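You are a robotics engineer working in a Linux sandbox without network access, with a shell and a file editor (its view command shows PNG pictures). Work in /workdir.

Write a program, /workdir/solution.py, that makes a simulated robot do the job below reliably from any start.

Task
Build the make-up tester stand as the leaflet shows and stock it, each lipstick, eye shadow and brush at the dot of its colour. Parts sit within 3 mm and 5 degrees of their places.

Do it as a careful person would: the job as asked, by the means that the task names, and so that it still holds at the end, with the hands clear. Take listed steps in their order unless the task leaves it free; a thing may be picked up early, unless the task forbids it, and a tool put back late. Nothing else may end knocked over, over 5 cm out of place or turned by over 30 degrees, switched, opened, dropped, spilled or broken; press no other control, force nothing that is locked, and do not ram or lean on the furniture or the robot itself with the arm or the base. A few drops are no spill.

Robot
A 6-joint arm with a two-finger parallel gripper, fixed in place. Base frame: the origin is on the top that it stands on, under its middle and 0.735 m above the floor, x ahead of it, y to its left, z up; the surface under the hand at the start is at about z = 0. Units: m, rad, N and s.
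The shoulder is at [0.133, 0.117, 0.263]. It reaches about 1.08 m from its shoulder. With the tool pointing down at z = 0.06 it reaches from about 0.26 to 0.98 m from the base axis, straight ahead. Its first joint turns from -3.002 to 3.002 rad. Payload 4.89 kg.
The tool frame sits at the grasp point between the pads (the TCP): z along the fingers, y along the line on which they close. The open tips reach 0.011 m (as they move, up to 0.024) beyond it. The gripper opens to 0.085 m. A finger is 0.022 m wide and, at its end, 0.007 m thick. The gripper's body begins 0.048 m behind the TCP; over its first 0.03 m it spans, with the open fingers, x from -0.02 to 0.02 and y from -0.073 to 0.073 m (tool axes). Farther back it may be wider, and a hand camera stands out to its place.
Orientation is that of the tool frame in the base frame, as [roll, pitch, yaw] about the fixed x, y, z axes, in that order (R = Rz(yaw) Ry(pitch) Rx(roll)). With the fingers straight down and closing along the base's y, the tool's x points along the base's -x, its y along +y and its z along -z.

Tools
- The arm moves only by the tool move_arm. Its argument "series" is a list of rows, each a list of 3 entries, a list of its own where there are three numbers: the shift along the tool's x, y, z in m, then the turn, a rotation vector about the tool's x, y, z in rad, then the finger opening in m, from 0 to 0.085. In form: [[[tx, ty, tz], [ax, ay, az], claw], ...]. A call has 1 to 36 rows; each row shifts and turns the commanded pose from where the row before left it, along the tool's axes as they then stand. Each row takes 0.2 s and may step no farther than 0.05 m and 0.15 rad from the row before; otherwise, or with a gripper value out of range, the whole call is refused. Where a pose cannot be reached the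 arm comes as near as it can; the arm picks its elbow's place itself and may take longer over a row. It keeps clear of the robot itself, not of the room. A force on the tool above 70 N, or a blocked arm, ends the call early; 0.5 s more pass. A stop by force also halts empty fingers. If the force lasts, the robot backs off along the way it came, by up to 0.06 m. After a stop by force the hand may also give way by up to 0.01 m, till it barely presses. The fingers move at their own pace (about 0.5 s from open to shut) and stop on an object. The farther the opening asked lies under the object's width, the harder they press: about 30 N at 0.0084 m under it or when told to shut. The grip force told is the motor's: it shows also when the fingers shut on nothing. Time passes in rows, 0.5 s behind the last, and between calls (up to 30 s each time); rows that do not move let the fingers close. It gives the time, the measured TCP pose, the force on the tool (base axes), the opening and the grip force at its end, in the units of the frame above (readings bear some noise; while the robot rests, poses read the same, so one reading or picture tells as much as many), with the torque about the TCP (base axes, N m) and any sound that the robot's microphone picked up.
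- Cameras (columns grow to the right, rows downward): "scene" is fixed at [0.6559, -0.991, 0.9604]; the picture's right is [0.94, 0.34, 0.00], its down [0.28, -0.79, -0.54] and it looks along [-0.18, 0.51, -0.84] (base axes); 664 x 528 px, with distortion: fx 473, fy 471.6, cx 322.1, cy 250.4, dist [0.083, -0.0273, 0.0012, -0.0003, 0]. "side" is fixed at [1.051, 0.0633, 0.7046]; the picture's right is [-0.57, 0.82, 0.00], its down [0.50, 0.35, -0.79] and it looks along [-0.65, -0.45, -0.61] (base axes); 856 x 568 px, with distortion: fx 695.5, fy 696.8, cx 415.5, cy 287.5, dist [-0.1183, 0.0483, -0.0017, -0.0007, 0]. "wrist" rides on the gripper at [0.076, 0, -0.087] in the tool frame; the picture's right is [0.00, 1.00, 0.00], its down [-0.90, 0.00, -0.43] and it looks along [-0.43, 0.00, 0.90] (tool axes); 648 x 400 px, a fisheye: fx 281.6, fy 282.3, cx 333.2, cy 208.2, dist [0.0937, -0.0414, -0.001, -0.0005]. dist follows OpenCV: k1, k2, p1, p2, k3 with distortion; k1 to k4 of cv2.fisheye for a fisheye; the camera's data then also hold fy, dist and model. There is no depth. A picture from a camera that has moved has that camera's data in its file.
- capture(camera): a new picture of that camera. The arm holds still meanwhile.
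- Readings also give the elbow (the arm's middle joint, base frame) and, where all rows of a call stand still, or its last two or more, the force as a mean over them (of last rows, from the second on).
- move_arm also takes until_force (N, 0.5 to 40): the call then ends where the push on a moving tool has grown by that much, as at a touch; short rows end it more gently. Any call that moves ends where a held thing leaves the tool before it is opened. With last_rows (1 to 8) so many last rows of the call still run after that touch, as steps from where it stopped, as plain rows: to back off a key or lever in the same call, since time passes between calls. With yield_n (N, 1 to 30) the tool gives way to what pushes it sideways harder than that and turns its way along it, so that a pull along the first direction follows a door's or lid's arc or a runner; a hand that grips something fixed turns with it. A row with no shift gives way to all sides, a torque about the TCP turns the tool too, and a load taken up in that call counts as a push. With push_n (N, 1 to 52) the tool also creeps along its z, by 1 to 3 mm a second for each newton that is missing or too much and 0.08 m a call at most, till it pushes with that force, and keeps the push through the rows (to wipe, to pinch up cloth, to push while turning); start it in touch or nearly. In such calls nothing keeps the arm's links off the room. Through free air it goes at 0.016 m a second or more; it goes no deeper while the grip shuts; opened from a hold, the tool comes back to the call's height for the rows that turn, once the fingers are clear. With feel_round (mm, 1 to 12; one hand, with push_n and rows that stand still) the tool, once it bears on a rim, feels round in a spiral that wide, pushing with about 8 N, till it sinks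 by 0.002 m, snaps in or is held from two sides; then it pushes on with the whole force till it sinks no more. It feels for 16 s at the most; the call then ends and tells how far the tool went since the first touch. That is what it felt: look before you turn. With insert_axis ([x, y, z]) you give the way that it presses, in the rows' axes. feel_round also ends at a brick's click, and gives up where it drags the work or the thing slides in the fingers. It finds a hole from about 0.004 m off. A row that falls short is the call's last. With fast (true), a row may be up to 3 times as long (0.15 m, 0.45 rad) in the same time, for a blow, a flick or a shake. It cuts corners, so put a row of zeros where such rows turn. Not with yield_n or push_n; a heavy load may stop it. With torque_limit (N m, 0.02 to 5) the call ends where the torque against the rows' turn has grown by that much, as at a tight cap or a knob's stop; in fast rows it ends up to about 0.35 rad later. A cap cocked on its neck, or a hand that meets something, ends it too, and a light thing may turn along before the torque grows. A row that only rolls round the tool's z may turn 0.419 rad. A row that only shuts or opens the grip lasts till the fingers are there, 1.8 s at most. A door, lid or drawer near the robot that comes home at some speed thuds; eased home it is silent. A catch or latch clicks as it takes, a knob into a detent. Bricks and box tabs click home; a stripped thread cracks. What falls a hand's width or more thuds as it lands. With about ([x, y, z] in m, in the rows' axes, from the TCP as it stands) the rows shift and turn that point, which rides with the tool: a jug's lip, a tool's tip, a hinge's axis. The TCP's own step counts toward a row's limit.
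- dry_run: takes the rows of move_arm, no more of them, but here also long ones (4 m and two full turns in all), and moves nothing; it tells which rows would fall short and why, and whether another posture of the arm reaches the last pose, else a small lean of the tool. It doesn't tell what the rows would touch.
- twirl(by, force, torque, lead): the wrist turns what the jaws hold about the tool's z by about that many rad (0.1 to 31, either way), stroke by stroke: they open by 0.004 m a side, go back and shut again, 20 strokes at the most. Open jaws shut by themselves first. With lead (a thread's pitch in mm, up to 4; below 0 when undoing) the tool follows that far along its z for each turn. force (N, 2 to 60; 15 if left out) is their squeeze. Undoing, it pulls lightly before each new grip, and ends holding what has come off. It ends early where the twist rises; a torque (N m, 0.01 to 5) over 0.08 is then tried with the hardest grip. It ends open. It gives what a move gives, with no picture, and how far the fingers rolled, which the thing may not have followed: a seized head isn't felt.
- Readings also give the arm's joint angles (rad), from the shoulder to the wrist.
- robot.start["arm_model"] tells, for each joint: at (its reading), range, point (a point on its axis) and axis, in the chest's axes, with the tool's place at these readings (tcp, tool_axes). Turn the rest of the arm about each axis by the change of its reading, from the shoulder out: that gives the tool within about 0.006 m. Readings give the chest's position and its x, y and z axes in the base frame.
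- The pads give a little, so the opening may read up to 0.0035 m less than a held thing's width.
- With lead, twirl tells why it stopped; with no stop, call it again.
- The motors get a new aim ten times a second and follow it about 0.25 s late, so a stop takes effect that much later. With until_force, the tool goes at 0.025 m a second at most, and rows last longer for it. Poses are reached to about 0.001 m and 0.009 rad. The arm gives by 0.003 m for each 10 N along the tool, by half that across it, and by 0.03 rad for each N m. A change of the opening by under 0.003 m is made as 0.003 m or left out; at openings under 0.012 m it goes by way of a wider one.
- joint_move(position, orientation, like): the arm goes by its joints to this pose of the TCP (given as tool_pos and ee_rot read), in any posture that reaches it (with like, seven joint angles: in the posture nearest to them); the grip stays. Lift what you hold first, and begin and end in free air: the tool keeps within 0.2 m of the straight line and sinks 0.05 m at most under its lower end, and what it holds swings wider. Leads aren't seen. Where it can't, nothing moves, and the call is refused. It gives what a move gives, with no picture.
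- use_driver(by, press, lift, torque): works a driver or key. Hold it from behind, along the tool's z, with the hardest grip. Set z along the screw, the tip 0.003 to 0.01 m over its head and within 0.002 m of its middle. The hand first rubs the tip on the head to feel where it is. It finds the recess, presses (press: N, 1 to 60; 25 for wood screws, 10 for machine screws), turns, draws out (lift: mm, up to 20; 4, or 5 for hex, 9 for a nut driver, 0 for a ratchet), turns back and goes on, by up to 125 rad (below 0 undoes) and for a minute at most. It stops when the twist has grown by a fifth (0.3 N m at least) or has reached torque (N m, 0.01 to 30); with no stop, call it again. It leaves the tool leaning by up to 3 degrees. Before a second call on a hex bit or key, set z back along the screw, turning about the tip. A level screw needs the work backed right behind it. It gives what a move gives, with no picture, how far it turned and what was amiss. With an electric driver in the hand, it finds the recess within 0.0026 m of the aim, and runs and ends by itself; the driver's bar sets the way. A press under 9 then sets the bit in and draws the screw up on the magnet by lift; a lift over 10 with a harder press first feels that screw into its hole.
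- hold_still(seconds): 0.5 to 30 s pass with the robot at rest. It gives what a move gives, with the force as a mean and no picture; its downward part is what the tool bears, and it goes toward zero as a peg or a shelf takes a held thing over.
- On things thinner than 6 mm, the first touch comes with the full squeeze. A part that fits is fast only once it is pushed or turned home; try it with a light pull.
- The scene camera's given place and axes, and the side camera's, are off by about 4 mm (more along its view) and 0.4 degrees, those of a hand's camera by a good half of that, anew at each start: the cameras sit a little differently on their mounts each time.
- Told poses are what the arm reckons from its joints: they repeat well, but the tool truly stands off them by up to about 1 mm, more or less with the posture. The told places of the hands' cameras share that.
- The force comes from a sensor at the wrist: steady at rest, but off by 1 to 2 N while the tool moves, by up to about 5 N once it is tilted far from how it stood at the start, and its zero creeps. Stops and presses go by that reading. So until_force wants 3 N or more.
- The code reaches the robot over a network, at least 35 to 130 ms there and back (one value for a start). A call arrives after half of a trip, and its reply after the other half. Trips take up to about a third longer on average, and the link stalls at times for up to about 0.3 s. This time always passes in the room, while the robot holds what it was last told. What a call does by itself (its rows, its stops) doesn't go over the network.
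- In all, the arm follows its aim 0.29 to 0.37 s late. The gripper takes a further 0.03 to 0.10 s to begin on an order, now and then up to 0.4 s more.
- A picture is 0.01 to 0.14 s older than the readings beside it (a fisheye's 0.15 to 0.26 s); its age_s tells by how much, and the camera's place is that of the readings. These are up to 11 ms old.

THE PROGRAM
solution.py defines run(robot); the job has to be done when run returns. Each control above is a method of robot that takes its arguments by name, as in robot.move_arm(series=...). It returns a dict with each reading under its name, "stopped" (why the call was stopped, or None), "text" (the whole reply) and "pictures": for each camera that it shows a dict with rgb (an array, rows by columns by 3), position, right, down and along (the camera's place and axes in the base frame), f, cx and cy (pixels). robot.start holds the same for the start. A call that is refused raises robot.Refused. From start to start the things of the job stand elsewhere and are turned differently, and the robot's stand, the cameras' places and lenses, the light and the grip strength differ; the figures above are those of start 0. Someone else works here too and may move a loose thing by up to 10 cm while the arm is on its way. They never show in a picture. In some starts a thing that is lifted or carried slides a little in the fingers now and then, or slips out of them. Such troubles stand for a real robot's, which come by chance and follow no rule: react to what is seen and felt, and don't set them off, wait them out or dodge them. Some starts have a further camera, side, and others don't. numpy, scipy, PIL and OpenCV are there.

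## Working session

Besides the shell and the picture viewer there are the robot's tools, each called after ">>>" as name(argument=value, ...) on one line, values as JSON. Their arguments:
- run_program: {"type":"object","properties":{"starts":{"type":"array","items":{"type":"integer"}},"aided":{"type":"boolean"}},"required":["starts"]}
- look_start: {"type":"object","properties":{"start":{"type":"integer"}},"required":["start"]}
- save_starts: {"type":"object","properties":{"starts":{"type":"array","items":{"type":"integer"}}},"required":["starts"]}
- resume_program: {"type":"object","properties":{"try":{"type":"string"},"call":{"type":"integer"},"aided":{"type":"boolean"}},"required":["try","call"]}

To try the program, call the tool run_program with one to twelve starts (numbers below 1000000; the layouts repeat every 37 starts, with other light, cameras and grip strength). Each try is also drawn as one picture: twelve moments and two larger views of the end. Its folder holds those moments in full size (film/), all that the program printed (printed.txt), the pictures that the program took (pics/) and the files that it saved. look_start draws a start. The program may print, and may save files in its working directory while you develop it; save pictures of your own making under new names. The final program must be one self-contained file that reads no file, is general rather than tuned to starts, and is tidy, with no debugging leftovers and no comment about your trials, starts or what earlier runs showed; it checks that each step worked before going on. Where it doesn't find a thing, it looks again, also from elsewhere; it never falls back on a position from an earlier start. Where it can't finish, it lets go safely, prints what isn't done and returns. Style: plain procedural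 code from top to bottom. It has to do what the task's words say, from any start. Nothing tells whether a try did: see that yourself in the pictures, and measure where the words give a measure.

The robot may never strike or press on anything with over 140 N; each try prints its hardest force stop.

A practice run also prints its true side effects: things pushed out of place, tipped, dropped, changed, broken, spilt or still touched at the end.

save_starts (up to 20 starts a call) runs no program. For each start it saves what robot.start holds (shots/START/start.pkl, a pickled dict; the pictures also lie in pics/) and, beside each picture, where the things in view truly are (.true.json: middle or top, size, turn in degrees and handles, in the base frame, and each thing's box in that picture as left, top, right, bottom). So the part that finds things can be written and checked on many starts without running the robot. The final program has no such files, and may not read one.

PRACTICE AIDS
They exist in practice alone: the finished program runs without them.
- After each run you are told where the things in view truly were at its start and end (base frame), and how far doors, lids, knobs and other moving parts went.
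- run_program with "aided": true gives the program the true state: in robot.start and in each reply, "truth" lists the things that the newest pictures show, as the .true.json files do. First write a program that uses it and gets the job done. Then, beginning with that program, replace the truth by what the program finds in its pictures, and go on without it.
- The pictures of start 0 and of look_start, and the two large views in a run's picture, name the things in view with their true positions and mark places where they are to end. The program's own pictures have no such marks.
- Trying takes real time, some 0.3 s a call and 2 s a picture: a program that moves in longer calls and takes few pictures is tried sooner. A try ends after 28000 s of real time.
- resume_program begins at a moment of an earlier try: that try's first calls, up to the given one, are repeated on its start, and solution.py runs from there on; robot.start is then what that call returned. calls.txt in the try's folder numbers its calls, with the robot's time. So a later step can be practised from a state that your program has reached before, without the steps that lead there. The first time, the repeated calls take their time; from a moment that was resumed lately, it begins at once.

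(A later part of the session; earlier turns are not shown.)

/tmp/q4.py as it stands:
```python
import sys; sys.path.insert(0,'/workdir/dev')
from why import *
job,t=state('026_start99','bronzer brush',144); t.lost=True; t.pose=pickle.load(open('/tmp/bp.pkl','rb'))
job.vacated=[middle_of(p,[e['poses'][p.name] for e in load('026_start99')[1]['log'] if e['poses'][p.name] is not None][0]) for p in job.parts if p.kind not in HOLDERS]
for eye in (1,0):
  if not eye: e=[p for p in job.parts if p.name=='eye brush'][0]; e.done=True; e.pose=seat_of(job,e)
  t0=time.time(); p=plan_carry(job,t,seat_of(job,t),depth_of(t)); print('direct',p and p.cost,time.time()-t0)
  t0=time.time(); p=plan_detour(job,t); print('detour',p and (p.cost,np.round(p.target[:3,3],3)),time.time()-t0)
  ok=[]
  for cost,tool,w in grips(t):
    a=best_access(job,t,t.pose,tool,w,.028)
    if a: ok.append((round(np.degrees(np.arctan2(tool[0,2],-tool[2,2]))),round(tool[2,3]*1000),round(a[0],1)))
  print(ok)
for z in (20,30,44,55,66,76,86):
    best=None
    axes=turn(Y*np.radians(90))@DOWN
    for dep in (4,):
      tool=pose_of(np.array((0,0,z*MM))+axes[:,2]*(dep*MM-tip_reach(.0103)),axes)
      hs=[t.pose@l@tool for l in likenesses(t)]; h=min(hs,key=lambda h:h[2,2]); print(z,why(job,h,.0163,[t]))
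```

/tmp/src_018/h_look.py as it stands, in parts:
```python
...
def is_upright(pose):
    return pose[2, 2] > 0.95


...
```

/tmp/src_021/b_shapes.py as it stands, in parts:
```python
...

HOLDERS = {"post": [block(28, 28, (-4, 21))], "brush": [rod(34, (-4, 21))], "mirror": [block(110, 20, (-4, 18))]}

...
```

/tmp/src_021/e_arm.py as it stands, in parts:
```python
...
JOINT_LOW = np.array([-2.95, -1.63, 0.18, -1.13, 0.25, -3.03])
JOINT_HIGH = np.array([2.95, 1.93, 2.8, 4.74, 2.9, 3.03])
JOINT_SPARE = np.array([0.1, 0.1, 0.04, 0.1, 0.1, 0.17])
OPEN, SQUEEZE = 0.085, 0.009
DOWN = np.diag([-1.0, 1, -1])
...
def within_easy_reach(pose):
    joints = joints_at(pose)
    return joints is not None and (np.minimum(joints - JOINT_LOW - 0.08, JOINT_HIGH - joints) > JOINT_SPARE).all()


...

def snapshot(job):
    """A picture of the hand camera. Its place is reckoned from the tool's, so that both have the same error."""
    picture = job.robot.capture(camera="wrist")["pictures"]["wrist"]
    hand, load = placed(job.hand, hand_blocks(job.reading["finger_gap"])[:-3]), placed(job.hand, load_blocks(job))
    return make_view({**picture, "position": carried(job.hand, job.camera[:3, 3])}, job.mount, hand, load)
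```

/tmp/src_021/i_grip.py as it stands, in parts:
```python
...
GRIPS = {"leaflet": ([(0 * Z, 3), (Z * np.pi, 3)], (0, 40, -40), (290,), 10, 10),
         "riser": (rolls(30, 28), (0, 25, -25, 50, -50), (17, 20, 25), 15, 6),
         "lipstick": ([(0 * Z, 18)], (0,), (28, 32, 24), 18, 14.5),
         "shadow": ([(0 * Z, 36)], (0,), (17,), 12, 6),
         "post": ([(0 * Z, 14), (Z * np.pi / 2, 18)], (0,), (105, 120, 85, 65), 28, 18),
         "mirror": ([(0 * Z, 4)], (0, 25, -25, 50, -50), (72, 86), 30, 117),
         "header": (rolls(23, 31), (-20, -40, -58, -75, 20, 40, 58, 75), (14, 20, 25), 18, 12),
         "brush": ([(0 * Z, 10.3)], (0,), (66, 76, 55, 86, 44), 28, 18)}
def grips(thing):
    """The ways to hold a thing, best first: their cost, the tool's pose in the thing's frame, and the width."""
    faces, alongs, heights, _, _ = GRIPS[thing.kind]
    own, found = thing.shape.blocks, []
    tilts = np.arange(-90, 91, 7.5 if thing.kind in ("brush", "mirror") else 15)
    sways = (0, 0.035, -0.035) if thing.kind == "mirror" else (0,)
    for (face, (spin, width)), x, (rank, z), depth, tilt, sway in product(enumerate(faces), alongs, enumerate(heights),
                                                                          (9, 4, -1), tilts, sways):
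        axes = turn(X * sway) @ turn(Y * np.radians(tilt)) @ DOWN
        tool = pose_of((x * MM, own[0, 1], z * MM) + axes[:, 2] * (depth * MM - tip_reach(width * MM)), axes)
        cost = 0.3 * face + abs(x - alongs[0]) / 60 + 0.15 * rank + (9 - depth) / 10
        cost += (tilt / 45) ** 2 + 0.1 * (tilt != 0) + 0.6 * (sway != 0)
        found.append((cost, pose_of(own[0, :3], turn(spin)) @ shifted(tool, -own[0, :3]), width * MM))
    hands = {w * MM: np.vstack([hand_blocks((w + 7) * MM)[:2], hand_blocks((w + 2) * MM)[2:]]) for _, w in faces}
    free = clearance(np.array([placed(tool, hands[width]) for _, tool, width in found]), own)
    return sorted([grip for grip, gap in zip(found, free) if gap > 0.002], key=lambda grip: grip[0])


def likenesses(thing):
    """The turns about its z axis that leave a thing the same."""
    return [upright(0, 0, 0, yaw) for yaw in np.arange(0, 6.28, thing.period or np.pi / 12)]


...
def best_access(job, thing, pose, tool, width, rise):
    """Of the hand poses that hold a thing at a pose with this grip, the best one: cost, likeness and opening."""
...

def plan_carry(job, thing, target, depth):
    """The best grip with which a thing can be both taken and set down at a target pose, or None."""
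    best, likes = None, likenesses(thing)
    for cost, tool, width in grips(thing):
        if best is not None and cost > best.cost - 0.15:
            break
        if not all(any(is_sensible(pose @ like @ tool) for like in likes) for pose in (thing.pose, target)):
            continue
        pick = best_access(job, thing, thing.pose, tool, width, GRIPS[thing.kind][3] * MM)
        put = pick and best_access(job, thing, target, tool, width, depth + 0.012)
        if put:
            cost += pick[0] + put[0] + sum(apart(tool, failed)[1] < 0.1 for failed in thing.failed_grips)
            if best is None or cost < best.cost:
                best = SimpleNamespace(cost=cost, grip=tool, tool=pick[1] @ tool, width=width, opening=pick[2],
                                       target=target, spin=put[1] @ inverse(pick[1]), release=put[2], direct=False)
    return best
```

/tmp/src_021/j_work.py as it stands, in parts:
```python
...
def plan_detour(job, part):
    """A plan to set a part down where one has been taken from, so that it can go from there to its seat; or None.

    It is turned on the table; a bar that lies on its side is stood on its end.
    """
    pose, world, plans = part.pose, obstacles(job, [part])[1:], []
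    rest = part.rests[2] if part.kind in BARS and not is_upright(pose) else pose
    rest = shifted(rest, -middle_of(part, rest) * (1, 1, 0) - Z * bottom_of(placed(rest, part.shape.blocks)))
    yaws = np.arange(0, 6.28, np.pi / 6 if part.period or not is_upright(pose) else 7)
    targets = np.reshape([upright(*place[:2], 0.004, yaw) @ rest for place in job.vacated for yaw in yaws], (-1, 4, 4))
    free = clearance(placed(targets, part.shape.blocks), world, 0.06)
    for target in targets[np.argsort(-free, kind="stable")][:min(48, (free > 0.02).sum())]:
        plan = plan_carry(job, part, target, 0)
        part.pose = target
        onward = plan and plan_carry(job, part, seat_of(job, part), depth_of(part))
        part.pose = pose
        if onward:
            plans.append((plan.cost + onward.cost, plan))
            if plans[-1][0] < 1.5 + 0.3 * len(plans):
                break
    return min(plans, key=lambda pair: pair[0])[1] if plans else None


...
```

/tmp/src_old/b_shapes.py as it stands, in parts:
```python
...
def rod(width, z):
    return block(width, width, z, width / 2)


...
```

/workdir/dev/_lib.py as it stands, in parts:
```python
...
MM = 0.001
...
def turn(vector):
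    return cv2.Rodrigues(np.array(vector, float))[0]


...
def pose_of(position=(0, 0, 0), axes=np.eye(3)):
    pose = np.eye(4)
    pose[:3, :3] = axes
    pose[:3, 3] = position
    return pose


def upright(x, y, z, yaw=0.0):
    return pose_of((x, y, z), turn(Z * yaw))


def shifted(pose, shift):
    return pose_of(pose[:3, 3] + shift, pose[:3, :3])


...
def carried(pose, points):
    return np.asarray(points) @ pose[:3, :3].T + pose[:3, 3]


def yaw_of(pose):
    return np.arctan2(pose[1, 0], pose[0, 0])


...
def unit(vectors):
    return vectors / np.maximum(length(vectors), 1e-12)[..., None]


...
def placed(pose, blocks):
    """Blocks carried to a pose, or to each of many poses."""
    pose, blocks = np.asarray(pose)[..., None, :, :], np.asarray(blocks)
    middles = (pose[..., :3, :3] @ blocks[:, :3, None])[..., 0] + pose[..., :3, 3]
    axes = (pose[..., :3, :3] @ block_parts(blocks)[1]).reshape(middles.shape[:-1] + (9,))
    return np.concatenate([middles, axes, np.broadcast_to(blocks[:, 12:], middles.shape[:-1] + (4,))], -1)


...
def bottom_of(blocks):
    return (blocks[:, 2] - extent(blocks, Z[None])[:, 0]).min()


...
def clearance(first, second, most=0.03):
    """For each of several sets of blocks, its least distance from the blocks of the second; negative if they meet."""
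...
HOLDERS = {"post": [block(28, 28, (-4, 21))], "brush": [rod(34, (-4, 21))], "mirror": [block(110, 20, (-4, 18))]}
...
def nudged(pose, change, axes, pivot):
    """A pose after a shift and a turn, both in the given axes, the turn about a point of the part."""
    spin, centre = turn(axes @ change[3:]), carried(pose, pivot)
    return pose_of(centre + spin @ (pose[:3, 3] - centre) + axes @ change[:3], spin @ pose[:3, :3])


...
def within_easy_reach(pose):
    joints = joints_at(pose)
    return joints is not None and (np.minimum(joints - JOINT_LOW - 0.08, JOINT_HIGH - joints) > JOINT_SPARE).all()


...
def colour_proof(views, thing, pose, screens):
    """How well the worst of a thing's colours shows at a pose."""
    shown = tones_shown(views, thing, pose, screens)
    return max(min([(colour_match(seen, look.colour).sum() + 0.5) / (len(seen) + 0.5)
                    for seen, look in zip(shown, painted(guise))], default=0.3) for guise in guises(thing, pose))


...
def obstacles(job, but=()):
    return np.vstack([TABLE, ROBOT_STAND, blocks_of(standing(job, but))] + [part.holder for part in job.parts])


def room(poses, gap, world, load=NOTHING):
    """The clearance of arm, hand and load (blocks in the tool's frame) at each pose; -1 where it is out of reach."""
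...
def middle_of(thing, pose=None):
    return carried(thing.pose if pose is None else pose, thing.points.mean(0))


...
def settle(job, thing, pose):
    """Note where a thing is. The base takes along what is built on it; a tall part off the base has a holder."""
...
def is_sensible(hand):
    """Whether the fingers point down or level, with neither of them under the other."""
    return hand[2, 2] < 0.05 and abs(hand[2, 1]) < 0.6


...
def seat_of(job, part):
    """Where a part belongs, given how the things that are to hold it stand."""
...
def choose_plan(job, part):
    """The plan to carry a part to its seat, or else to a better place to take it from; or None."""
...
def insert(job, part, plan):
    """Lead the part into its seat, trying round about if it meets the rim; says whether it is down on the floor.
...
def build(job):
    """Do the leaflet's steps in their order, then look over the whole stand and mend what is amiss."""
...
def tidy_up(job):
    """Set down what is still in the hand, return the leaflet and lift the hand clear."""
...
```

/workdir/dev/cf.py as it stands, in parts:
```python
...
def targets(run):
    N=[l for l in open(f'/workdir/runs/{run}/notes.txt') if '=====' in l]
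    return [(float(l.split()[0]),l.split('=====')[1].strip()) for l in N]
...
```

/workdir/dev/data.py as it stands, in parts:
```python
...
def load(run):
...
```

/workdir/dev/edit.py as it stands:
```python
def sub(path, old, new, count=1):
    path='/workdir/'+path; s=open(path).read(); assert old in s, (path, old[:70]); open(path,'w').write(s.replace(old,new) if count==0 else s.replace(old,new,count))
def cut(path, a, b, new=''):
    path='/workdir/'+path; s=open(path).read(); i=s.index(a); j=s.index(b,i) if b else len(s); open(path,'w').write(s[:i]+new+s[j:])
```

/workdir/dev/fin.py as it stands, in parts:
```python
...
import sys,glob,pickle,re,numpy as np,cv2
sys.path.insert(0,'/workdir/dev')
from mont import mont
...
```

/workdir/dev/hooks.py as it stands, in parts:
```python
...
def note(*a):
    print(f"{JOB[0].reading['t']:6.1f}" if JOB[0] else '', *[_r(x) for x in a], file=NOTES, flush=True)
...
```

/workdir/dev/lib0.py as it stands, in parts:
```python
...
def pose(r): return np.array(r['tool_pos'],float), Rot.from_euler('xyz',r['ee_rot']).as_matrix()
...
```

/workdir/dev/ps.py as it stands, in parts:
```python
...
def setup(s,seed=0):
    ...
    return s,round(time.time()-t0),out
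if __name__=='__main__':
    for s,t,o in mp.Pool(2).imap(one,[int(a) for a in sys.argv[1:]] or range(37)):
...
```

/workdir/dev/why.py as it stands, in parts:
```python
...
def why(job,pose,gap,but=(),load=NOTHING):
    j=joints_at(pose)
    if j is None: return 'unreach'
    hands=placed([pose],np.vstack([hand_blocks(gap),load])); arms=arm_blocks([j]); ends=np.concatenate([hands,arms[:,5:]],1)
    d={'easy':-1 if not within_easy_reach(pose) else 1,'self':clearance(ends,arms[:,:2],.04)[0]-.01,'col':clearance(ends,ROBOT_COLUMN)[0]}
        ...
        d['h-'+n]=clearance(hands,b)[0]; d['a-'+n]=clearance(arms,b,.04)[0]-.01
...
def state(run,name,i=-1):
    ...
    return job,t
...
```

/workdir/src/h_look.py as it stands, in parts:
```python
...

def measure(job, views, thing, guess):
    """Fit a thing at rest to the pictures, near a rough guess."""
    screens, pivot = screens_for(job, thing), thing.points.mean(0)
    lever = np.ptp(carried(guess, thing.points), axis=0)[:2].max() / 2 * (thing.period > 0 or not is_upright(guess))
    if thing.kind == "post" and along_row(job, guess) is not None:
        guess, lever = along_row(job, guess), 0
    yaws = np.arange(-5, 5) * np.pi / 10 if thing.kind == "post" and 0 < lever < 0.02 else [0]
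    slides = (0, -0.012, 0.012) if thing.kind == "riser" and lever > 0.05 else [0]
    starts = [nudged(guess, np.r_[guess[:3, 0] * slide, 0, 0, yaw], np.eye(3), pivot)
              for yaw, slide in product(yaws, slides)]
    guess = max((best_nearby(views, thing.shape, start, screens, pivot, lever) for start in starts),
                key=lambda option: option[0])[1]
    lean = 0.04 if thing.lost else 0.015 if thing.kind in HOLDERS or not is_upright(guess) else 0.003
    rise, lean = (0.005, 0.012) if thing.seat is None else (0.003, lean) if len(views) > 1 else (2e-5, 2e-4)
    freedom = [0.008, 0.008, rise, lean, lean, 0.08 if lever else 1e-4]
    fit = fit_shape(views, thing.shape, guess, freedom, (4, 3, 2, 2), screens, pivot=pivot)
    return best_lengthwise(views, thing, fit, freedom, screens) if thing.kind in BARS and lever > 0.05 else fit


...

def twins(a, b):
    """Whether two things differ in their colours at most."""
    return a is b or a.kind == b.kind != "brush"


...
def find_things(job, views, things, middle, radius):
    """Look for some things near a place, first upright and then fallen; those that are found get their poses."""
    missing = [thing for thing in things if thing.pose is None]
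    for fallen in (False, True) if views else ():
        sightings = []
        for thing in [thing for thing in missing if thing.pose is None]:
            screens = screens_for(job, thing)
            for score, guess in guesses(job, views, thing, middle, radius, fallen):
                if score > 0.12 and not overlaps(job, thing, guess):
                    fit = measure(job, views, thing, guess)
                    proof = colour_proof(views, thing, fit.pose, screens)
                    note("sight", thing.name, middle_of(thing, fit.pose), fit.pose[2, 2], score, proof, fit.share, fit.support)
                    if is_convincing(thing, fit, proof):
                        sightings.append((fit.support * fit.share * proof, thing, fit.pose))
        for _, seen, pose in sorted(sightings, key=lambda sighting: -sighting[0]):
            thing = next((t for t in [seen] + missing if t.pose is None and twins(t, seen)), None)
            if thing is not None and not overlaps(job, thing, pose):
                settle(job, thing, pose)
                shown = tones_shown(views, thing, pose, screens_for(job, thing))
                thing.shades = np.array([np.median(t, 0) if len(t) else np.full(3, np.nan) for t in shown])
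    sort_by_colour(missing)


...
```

```bash
cd /workdir; cat > /tmp/e.py <<'E'
import sys; sys.path.insert(0,'/workdir/dev')
from edit import *
sub('src/e_arm.py','''JOINT_SPARE = np.array([0.1, 0.1, 0.04, 0.1, 0.1, 0.17])
''','''EASY_LOW = JOINT_LOW + (0.18, 0.18, 0.12, 0.18, 0.18, 0.17)
EASY_HIGH = JOINT_HIGH - (0.1, 0.1, 0.04, 0.1, 0.1, 0.17)
''')
sub('src/e_arm.py','''(np.minimum(joints - JOINT_LOW - 0.08, JOINT_HIGH - joints) > JOINT_SPARE).all()''','''(joints > EASY_LOW).all() and (joints < EASY_HIGH).all()''')
sub('src/i_grip.py','''(-20, -40, -58, -75, 20, 40, 58, 75), (14, 20, 25)''','''(-20, -40, -56, -68, -80, 20, 40, 56, 68, 80), (14, 20, 25)''')
sub('src/i_grip.py','''("brush", "mirror") else 15''','''("brush", "mirror", "header") else 15''')
E
python3 /tmp/e.py; grep -n JOINT_SPARE src/*.py dev/*.py | grep -v _lib; cat > dev/fall.py <<'E'
# how often can a part that lies flat somewhere near its way be recovered?
from ps import *
def one(a):
    s,name,seed=a; rng=np.random.default_rng(s*1000+seed); L['snapshot']=lambda job:True; job=setup(s,0)
    t=[p for p in job.parts if p.name==name][0]
    for p in job.parts[:job.parts.index(t)]:
        if p.kind not in HOLDERS: job.vacated.append(middle_of(p))
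        p.done=True; settle(job,p,seat_of(job,p))
    a,b=middle_of(t),seat_of(job,t)[:3,3]; t.lost=True
    if t.kind not in HOLDERS: job.vacated.append(a)
    rest=t.rests[1+rng.integers(len(t.rests)-1)]; rest=shifted(rest,-middle_of(t,rest)*(1,1,0))
    world=obstacles(job,[t])[1:]
    while 1:
        at=a+(b-a)*rng.uniform(0,.5)+rng.normal(0,.05,3); pose=upright(*at[:2],.004,rng.uniform(0,6.28))@rest
        if clearance(placed([pose],t.shape.blocks),world)[0]>0: break
    settle(job,t,pose); t0=time.time(); p=choose_plan(job,t)
    r='none' if p is None else 'direct' if p.direct else 'detour'
    pick=any(best_access(job,t,t.pose,tool,w,.02) for _,tool,w in grips(t)) if p is None else True
    return s,name,seed,r,pick,round(time.time()-t0)
if __name__=='__main__':
    import collections; C=collections.Counter()
    for r in mp.Pool(2).imap(one,[(s,n,k) for n in sys.argv[2:] for s in range(37) for k in range(int(sys.argv[1]))]):
        C[r[1],r[3],r[4]]+=1
        if r[3]=='none': print(r,flush=True)
    print(C)
E
cd dev; OMP_NUM_THREADS=1 timeout 570 python3 fall.py 1 "bronzer brush" "left post" "red lipstick"
```

```text
(7, 'bronzer brush', 0, 'none', False, 35)
(3, 'left post', 0, 'none', False, 8)
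(7, 'left post', 0, 'none', False, 9)
(8, 'left post', 0, 'none', False, 4)
(9, 'left post', 0, 'none', False, 14)
(10, 'left post', 0, 'none', False, 14)
(18, 'left post', 0, 'none', False, 10)
(21, 'left post', 0, 'none', False, 3)
(23, 'left post', 0, 'none', False, 10)
(27, 'left post', 0, 'none', False, 16)
(29, 'left post', 0, 'none', False, 18)
(31, 'left post', 0, 'none', False, 6)
(35, 'left post', 0, 'none', False, 5)
(0, 'red lipstick', 0, 'none', False, 23)
(1, 'red lipstick', 0, 'none', False, 12)
(12, 'red lipstick', 0, 'none', False, 7)
Counter({('bronzer brush', 'direct', True): 33, ('red lipstick', 'direct', True): 32, ('left post', 'direct', True): 20, ('left post', 'none', False): 12, ('left post', 'detour', True): 5, ('bronzer brush', 'detour', True): 3, ('red lipstick', 'none', False): 3, ('red lipstick', 'detour', True): 2, ('bronzer brush', 'none', False): 1})
```

```bash
cd /workdir; cat > /tmp/e.py <<'E'
import sys; sys.path.insert(0,'/workdir/dev')
from edit import *
sub('src/i_grip.py','''    tilts = np.arange(-90, 91, 7.5 if thing.kind in ("brush", "mirror", "header") else 15)
''','''    most = 135 if thing.lost else 90
    tilts = np.arange(-most, most + 1, 7.5 if thing.kind in ("brush", "mirror", "header") else 15)
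    heights += (34, 22, 10) * (thing.lost and thing.kind in ("post", "brush"))
''')
E
python3 /tmp/e.py; cd dev; OMP_NUM_THREADS=1 timeout 570 python3 fall.py 1 "bronzer brush" "left post" "red lipstick"; python3 /tmp/q4.py | head -6
```

```text
(3, 'left post', 0, 'none', False, 13)
(7, 'left post', 0, 'none', False, 16)
(9, 'left post', 0, 'none', False, 40)
(18, 'left post', 0, 'none', False, 22)
(21, 'left post', 0, 'none', False, 12)
(31, 'left post', 0, 'none', False, 33)
(35, 'left post', 0, 'none', False, 25)
(0, 'red lipstick', 0, 'none', False, 36)
Counter({('bronzer brush', 'direct', True): 33, ('red lipstick', 'direct', True): 32, ('left post', 'direct', True): 21, ('left post', 'detour', True): 9, ('left post', 'none', False): 7, ('bronzer brush', 'detour', True): 4, ('red lipstick', 'detour', True): 4, ('red lipstick', 'none', False): 1})
Still running in the background as job /tmp/bash_jobs.1000/b1267e46d464 (pid 15323).
```

```bash
cd /workdir; sleep 30; cat /tmp/bash_jobs.1000/b1267e46d464/stdout | tail -8 | cut -c1-400; cat src/b_blocks.py
```

```text
(7, 'left post', 0, 'none', False, 16)
(9, 'left post', 0, 'none', False, 40)
(18, 'left post', 0, 'none', False, 22)
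(21, 'left post', 0, 'none', False, 12)
(31, 'left post', 0, 'none', False, 33)
(35, 'left post', 0, 'none', False, 25)
(0, 'red lipstick', 0, 'none', False, 36)
Counter({('bronzer brush', 'direct', True): 33, ('red lipstick', 'direct', True): 32, ('left post', 'direct', True): 21, ('left post', 'detour', True): 9, ('left post', 'none', False): 7, ('bronzer brush', 'detour', True): 4, ('red lipstick', 'detour', True): 4, ('red lipstick', 'none', False): 1})
# ------------------------------------------------------------------ blocks
# A block is [middle, nine numbers of its axes, half sizes, radius of the edges along its z].

NOTHING = np.empty((0, 16))


def block(x, y, z, radius=0.0):
    """A block from its spans in millimetres; a single number stands for a span about zero."""
    spans = np.array([(-s / 2, s / 2) if np.isscalar(s) else sorted(s) for s in (x, y, z)], float) * MM
    return np.r_[spans.mean(1), np.eye(3).ravel(), np.ptp(spans, axis=1) / 2, radius * MM]


def rod(width, z):
    return block(width, width, z, width / 2)


def block_parts(blocks):
    """Middle, axes, the half sizes without the rounding, and the radius."""
    axes = blocks[..., 3:12].reshape(blocks.shape[:-1] + (3, 3))
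    return blocks[..., :3], axes, blocks[..., 12:15] - blocks[..., 15:] * (1, 1, 0), blocks[..., 15:]


def placed(pose, blocks):
    """Blocks carried to a pose, or to each of many poses."""
    pose, blocks = np.asarray(pose)[..., None, :, :], np.asarray(blocks)
    middles = (pose[..., :3, :3] @ blocks[:, :3, None])[..., 0] + pose[..., :3, 3]
    axes = (pose[..., :3, :3] @ block_parts(blocks)[1]).reshape(middles.shape[:-1] + (9,))
    return np.concatenate([middles, axes, np.broadcast_to(blocks[:, 12:], middles.shape[:-1] + (4,))], -1)


def extent(blocks, ways):
    """How far blocks reach out from their middles in some directions."""
    _, axes, core, radius = block_parts(blocks)
    local = np.abs(ways @ axes)
    return (local * core[..., None, :]).sum(-1) + radius * np.hypot(local[..., 0], local[..., 1])


def bottom_of(blocks):
    return (blocks[:, 2] - extent(blocks, Z[None])[:, 0]).min()


def nearest_in(blocks, points):
    middle, axes, core, radius = block_parts(blocks)
    local = ((points - middle)[..., None, :] @ axes)[..., 0, :]
    inside = np.clip(local, -core, core)
    over = (local - inside) * (1, 1, 0)
    return middle + (axes @ (inside + unit(over) * np.minimum(length(over)[..., None], radius))[..., None])[..., 0]


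def block_points(blocks, step):
    """Points all over the faces of some blocks."""
    points = []
    for b in blocks:
        spans = [np.linspace(-h, h, int(np.ceil(2 * h / step)) + 1) for h in b[12:15]]
        grid = np.stack(np.meshgrid(*spans), -1).reshape(-1, 3)
        grid = grid[(np.abs(grid) > b[12:15] - 1e-9).any(1)]
        points.append(nearest_in(b, b[:3] + grid @ block_parts(b)[1].T))
    return np.vstack(points)


def clearance(first, second, most=0.03):
    """For each of several sets of blocks, its least distance from the blocks of the second; negative if they meet."""
    apart_boxes = (np.abs(first[..., :, None, :3] - second[..., None, :, :3])
                   - extent(first, np.eye(3))[..., :, None, :] - extent(second, np.eye(3))[..., None, :, :])
    which, i, j = np.nonzero(apart_boxes.max(-1) < most)
    a, b = first[which, i], second[j] if second.ndim == 2 else second[which, j]
    sides_a, sides_b = (block_parts(s)[1].swapaxes(1, 2) for s in (a, b))
    ways, on_a = [sides_a, sides_b, np.cross(sides_a[:, :, None], sides_b[:, None]).reshape(-1, 9, 3)], a[:, :3]
    for _ in range(3):
        on_b = nearest_in(b, on_a)
        on_a = nearest_in(a, on_b)
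        ways.append((on_a - on_b)[:, None])
    ways = np.concatenate(ways, 1)
    ways = np.where(length(ways)[..., None] > 1e-6, unit(ways), Z)
    gaps = np.abs(np.einsum("pwi,pi->pw", ways, a[:, :3] - b[:, :3])) - extent(a, ways) - extent(b, ways)
    least = np.full(len(first), most)
    np.minimum.at(least, which, gaps.max(1, initial=-1))
    return least


def hidden_by(blocks, points, eye, grow=0.0):
    """Which points lie in or behind some blocks as seen from the eye."""
    blocks, hidden, ways = np.reshape(blocks, (-1, 16)), np.zeros(len(points), bool), eye - points
    share = np.clip(((blocks[:, :3] - eye) @ -ways.T) / (ways ** 2).sum(1), 0, 1)
    miss = ((blocks[:, :3] - eye) ** 2).sum(1)[:, None] + share * (share * (ways ** 2).sum(1)
                                                                   + 2 * (blocks[:, :3] - eye) @ ways.T)
    i, j = np.nonzero(miss < (length(blocks[:, 12:15])[:, None] + 0.002) ** 2)
    middle, axes, core, _ = block_parts(blocks[i])
    start, way = (((v[:, None] @ axes)[:, 0]) for v in (points[j] - middle, ways[j]))
    way[np.abs(way) < 1e-9] = 1e-9
    half = blocks[i, 12:15] + grow
    enter, leave = np.sort([(-half - start) / way, (half - start) / way], 0)
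    flat = (way[:, :2] ** 2).sum(1)
    near = -(start * way)[:, :2].sum(1) / flat
    chord = np.sqrt(np.maximum(near ** 2 - ((start[:, :2] ** 2).sum(1) - half[:, 0] ** 2) / flat, 0))
    is_round = core[:, :2].max(1) < 1e-9
    enter[is_round, :2], leave[is_round, :2] = (near - chord)[is_round, None], (near + chord)[is_round, None]
    hidden[j[np.maximum(enter.max(1), 0) < np.minimum(leave.min(1), 1)]] = True
    return hidden
```

```bash
cd /workdir; kill -- -$(cat /tmp/bash_jobs.1000/b1267e46d464/pid); cat > /tmp/e.py <<'E'
import sys; sys.path.insert(0,'/workdir/dev')
from edit import *
sub('src/i_grip.py','''def plan_carry(job, thing, target, depth):
    """The best grip with which a thing can be both taken and set down at a target pose, or None."""
    best, likes = None, likenesses(thing)
    for cost, tool, width in grips(thing):
''','''def access_to_take(job, thing, tool, width):
    return best_access(job, thing, thing.pose, tool, width, GRIPS[thing.kind][3] * MM)


def plan_carry(job, thing, target, depth, choice=None):
    """The best grip (of a choice, if given) with which a thing can be both taken and set down at a target, or None."""
    best, likes = None, likenesses(thing)
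    for cost, tool, width in choice or grips(thing):
''')
sub('src/i_grip.py','''        pick = best_access(job, thing, thing.pose, tool, width, GRIPS[thing.kind][3] * MM)
''','''        pick = access_to_take(job, thing, tool, width)
''')
sub('src/j_work.py','''    free = clearance(placed(targets, part.shape.blocks), world, 0.06)
    for target in targets[np.argsort(-free, kind="stable")][:min(48, (free > 0.02).sum())]:
        plan = plan_carry(job, part, target, 0)
''','''    free = clearance(placed(targets, part.shape.blocks), world, 0.06)
    usable = [(cost, tool, width) for cost, tool, width in grips(part) if access_to_take(job, part, tool, width)]
    for target in targets[np.argsort(-free, kind="stable")][:min(48, (free > 0.02).sum())] if usable else ():
        plan = plan_carry(job, part, target, 0, usable)
''')
sub('src/j_work.py','''            if plans[-1][0] < 1.5 + 0.3 * len(plans):''','''            if plans[-1][0] - usable[0][0] < 1.5 + 0.5 * len(plans):''')
sub('src/h_look.py','''def measure(job, views, thing, guess):
''','''def propped(thing, pose):
    """A lying thing's pose, and those in which either of its ends rests on something."""
    across, ground = unit(np.cross(Z, pose[:3, 2])), bottom_of(placed(pose, thing.shape.blocks))
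    poses = [nudged(pose, np.r_[0, 0, 0, across * (pitch + np.arcsin(pose[2, 2]))], np.eye(3), thing.points.mean(0))
             for pitch in (-0.3, -0.2, -0.1, 0.1, 0.2, 0.3)]
    return [pose] + [shifted(p, Z * (ground - bottom_of(placed(p, thing.shape.blocks)))) for p in poses]


def measure(job, views, thing, guess):
''')
E
python3 /tmp/e.py; cd dev; timeout 300 python3 /tmp/q4.py | head -6 | cut -c1-600
```

```text
direct None 1.0752043724060059
detour None 2.2426841259002686
[]
direct None 1.016117811203003
detour None 2.1074371337890625
[]
```

```bash
cd /workdir/dev; cat > /tmp/q5.py <<'E'
import sys; sys.path.insert(0,'/workdir/dev')
from why import *
job,t=state('026_start99','bronzer brush',144); t.lost=True; t.pose=pickle.load(open('/tmp/bp.pkl','rb'))
e=[p for p in job.parts if p.name=='eye brush'][0]; e.done=True; e.pose=seat_of(job,e)
print(np.round(job.leaflet.pose[:3,3],3))
rows=[]
for cost,tool,w in grips(t):
    hs=[t.pose@l@tool for l in likenesses(t)]; hs=[h for h in hs if is_sensible(h) and within_easy_reach(h)]
    if hs:
        f=room(hs,w+.006,obstacles(job,[t])); i=f.argmax(); rows.append((f[i],round(np.degrees(np.arctan2(tool[0,2],-tool[2,2]))),round(tool[2,3]*1000),hs[i]))
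for r in sorted(rows,key=lambda r:-r[0])[:10]: print(round(r[0]*1000,1),r[1:3],np.round(r[3][2,:3],2),why(job,r[3],.0163,[t]))
E
python3 /tmp/q5.py
```

```text
[ 0.244 -0.427  0.007]
0.6 (-68, 44) [-0.19  0.   -0.98] {'a-leaflet': np.float64(0.7), 'h-Hbronzer brush': np.float64(0.6)}
0.6 (68, 44) [ 0.19 -0.   -0.98] {'a-leaflet': np.float64(0.7), 'h-Hbronzer brush': np.float64(0.6)}
0.6 (60, 47) [ 0.32 -0.   -0.95] {'a-leaflet': np.float64(2.2), 'h-Hbronzer brush': np.float64(0.6)}
0.6 (-60, 47) [-0.32  0.   -0.95] {'a-leaflet': np.float64(2.2), 'h-Hbronzer brush': np.float64(0.6)}
0.6 (-68, 54) [-0.19  0.   -0.98] {'a-leaflet': np.float64(2.4), 'h-Hmirror': np.float64(2.3), 'h-Hbronzer brush': np.float64(0.6)}
0.6 (68, 54) [ 0.19 -0.   -0.98] {'a-leaflet': np.float64(2.4), 'h-Hmirror': np.float64(2.3), 'h-Hbronzer brush': np.float64(0.6)}
0.6 (60, 57) [ 0.32 -0.   -0.95] {'a-leaflet': np.float64(2.9), 'h-Hmirror': np.float64(1.3), 'h-Hbronzer brush': np.float64(0.6)}
0.6 (-60, 57) [-0.32  0.   -0.95] {'a-leaflet': np.float64(2.9), 'h-Hmirror': np.float64(1.3), 'h-Hbronzer brush': np.float64(0.6)}
0.4 (75, 73) [ 0.05 -0.25 -0.97] {'h-Hmirror': np.float64(2.8), 'h-Hbronzer brush': np.float64(0.4)}
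0.4 (-75, 73) [-0.05  0.25 -0.97] {'h-Hmirror': np.float64(2.8), 'h-Hbronzer brush': np.float64(0.4)}
```

```bash
cd /workdir; cat > /tmp/e.py <<'E'
import sys; sys.path.insert(0,'/workdir/dev')
from edit import *
cut('src/h_look.py','def propped(thing, pose):','def measure(job, views, thing, guess):','')
sub('src/h_look.py','''def twins(a, b):''','''def propped(thing, pose):
    """A pose, and for a post or brush that has fallen also those in which one of its ends rests on something."""
    pitches = (-0.3, -0.2, -0.1, 0.1, 0.2, 0.3) * (thing.lost and thing.kind in HOLDERS and not is_upright(pose))
    poses = [pose_of(pose[:3, 3], turn(np.cross(Z, pose[:3, 2]) * pitch) @ pose[:3, :3]) for pitch in pitches]
    ground = bottom_of(placed(pose, thing.shape.blocks))
    return [pose] + [shifted(p, Z * (ground - bottom_of(placed(p, thing.shape.blocks)))) for p in poses]


def twins(a, b):''')
sub('src/h_look.py','''                    fit = measure(job, views, thing, guess)
                    proof = colour_proof(views, thing, fit.pose, screens)
                    note("sight"''','''                    fit = max((measure(job, views, thing, pose) for pose in propped(thing, guess)),
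                              key=lambda option: option.count)
                    proof = colour_proof(views, thing, fit.pose, screens)
                    note("sight"''')
sub('src/b_shapes.py','rod(34, (-4, 21))','rod(31, (-4, 21))')
E
python3 /tmp/e.py; grep -n "^def measure\|^def propped" src/h_look.py; python3 dev/ls.py 018_start67 713 760; cat > /tmp/q6.py <<'E'
import sys; sys.path.insert(0,'/workdir/dev')
from why import *
for run,name,idx in (('026_start99','bronzer brush',(142,143,144)),('026_start99','bronzer brush',(145,146,147)),('026_start99','bronzer brush',(148,149,150)),('018_start67','right post',None)):
    _,D,V=load(run)
    if idx is None: i=[k for k,e in enumerate(D['log']) if e['t']>714][0]; idx=(i,i+1,i+2)
    job,t=state(run,name,idx[-1]); t.lost=True; t.pose=None; t0=time.time()
    find_things(job,[V[i] for i in idx],[t],job.hand[:3,3],.24); print(run,np.round(carried(t.pose,Z*.067),4),np.round(t.pose[:3,2],3),time.time()-t0, np.round(D['log'][idx[-1]+2]['poses'][name][:3,2],3) if D['log'][idx[-1]+2]['poses'][name] is not None else '')
E
python3 /tmp/q6.py; cat dev/exp5.py dev/exp4.py; grep -n "1184\.\|1186\.\|725\.8\| 72[0-9]\." runs/026_start99/calls.txt | cut -c1-140
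```

```text
55:def measure(job, views, thing, guess):
105:def propped(thing, pose):
94 718 view_f; 95 721 view_f; 96 725 view_f; 97 730 side_v; 98 733 come_n; 99 747 aim; 100 757 put_in
026_start99 [ 0.3004 -0.7989  0.0219] [-0.428 -0.885  0.182] 1.9873347282409668 
026_start99 [ 0.2998 -0.7986  0.0221] [-0.428 -0.885  0.182] 2.001220464706421 
026_start99 [ 0.3088 -0.7805  0.0163] [-0.433 -0.895  0.104] 2.0424861907958984 
018_start67 [ 0.417  -0.1425  0.0671] [-0.001  0.002  1.   ] 0.6293461322784424 [-0.001  0.002  1.   ]

def run(robot):
    """resume with the state of an earlier log"""
    D = pickle.load(open(f'/workdir/runs/{RESUME[0]}/log.pkl', 'rb'))
    robot.start['pictures'] = {}
    for c in ('wrist', 'scene', 'side'):
        try: robot.start['pictures'][c] = robot.capture(camera=c)['pictures'][c]
        except Exception as e: pass
    job = start_job(robot); job.mount = D['mount']
    log = [e for e in D['log'] if e['t'] <= RESUME[1]]; e = log[-1]
    for t in job.things:
        t.pose = t.last = e['poses'][t.name]; t.done = t.seen = t.name in e['done']
    for t in job.parts:
        t.holder = e['holders'][t.name]
        if t.done and t.kind not in HOLDERS:
            job.vacated.append(middle_of(t, [x['poses'][t.name] for x in log if t.name not in x['done'] and x['poses'][t.name] is not None][-1]))
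    try:
        scenario(job, robot)
    finally: save()

_run = run
def run(robot):
    try: _run(robot)
    finally: save()
365:365 720.9 s move_arm
366:366 722.9 s move_arm
367:367 723.0 s capture
368:368 725.8 s move_arm
369:369 725.9 s capture
492:492 1184.6 s move_arm
493:493 1186.0 s move_arm
494:494 1186.1 s capture
495:495 1186.2 s capture
```

```bash
cd /workdir; cat > /tmp/e.py <<'E'
import sys; sys.path.insert(0,'/workdir/dev')
from edit import *
cut('src/h_look.py','def propped(thing, pose):','def twins(a, b):','''def propped(thing, pose):
    """A pose; for a post or brush that has fallen, those near it in which one end may rest on something."""
    if not thing.lost or thing.kind not in HOLDERS or is_upright(pose):
        return [pose]
    way, ground = pose[:3, 2], bottom_of(placed(pose, thing.shape.blocks))
    poses = [pose_of(pose[:3, 3] + way * slide, turn(np.cross(Z, way) * pitch) @ pose[:3, :3])
             for pitch, slide in product(np.arange(-3, 4) / 10, (0, -0.015, 0.015))]
    return [shifted(pose, Z * (ground - bottom_of(placed(pose, thing.shape.blocks)))) for pose in poses]


''')
E
python3 /tmp/e.py; python3 /tmp/q6.py; cat dev/build.sh; cat > /tmp/exp6.py <<'E'
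RESUME=('026_start99',1184)
def scenario(job, robot):
    job.table = upright(*job.leaflet.pose[:2, 3], 0, yaw_of(job.leaflet.pose)); job.gap = 0.0013
    b = job.parts[-1]; b.pose = None; b.lost = True; b.last = upright(.42, -.72, .2)
    build(job); tidy_up(job); print([p.name for p in job.parts if not p.done])
E
cat /tmp/exp6.py dev/exp5.py > dev/exp6.py; dev/build.sh dev/exp6.py
```

```text
026_start99 [ 0.3004 -0.7989  0.0218] [-0.427 -0.885  0.186] 5.048630237579346 
026_start99 [ 0.2999 -0.7987  0.0223] [-0.425 -0.886  0.186] 4.973652601242065 
#!/bin/bash
# usage: dev/build.sh [experiment file]
cd /workdir; cat src/*.py dev/hooks.py $1 > solution.py; python3 -c "import ast;ast.parse(open('solution.py').read())"Traceback (most recent call last):
  File "/tmp/q6.py", line 7, in <module>
    find_things(job,[V[i] for i in idx],[t],job.hand[:3,3],.24); print(run,np.round(carried(t.pose,Z*.067),4),np.round(t.pose[:3,2],3),time.time()-t0, np.round(D['log'][idx[-1]+2]['poses'][name][:3,2],3) if D['log'][idx[-1]+2]['poses'][name] is not None else '')
                                                                                    ~~~~~~~^^^^^^^^^^^^^^^
  File "/workdir/dev/_lib.py", line 53, in carried
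    return np.asarray(points) @ pose[:3, :3].T + pose[:3, 3]
                                ~~~~^^^^^^^^
TypeError: 'NoneType' object is not subscriptable
```

>>> resume_program(try="026_start99", call=493)

```text
start 99: the program crashed; ended at 1468 s after 118 calls; force stops 0; side effects: none; picture: runs/027_start99/film.png
truly, at the start (base frame, m): tester stand base middle [0.421, -0.501, 0.012], turned 26.0 degrees; lipstick riser middle [0.455, -0.864, 0.018], turned 84.0 degrees; beige lipstick middle [0.35, -0.167, 0.04], turned 169.0 degrees; pink lipstick middle [0.268, -0.192, 0.04], turned 25.0 degrees; orange lipstick middle [0.332, -0.133, 0.04], turned 4.0 degrees; red lipstick middle [0.249, -0.246, 0.04], turned -143.0 degrees; purple lipstick middle [0.337, -0.206, 0.04], turned 36.0 degrees; brown lipstick middle [0.242, -0.098, 0.04], turned 69.0 degrees; blue eye shadow middle [0.45, -0.135, 0.013], turned 91.0 degrees; teal eye shadow middle [0.394, -0.256, 0.013], turned 91.0 degrees; green eye shadow middle [0.391, -0.084, 0.013], turned 41.0 degrees; yellow eye shadow middle [0.452, -0.215, 0.013], turned 91.0 degrees; grey eye shadow middle [0.393, -0.176, 0.013], turned 91.0 degrees; bronzer brush middle [0.339, -0.796, 0.071], turned 84.0 degrees; blush brush middle [0.344, -0.746, 0.067], turned 84.0 degrees; eye brush middle [0.333, -0.845, 0.062], turned 84.0 degrees
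truly, at the end (base frame, m): tester stand base middle [0.421, -0.501, 0.012], turned 26.0 degrees; lipstick riser middle [0.398, -0.503, 0.031], turned 26.0 degrees; beige lipstick middle [0.325, -0.54, 0.066], turned -165.0 degrees; pink lipstick middle [0.354, -0.525, 0.066], turned 73.0 degrees; orange lipstick middle [0.384, -0.511, 0.066], turned -1.0 degrees; red lipstick middle [0.414, -0.496, 0.066], turned -102.0 degrees; purple lipstick middle [0.443, -0.482, 0.066], turned 92.0 degrees; brown lipstick middle [0.473, -0.468, 0.066], turned 121.0 degrees; blue eye shadow middle [0.354, -0.596, 0.026], turned 13.0 degrees; teal eye shadow middle [0.4, -0.574, 0.026], turned 86.0 degrees; green eye shadow middle [0.445, -0.551, 0.026], turned 20.0 degrees; yellow eye shadow middle [0.492, -0.53, 0.026], turned 86.0 degrees; grey eye shadow middle [0.538, -0.507, 0.026], turned 99.0 degrees; bronzer brush middle [0.3, -0.798, 0.022], turned 165.0 degrees; blush brush middle [0.509, -0.429, 0.068], turned 79.0 degrees; eye brush middle [0.524, -0.463, 0.063], turned -163.0 degrees
Traceback (most recent call last):
  File "solution.py", line 2153, in run
    scenario(job, robot)
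    ~~~~~~~~^^^^^^^^^^^^
  File "solution.py", line 2135, in scenario
    build(job); tidy_up(job); print([p.name for p in job.parts if not p.done])
    ~~~~~^^^^^
  File "solution.py", line 2058, in build
    raise RuntimeError("a step of the leaflet could not be finished")
RuntimeError: a step of the leaflet could not be finished
```

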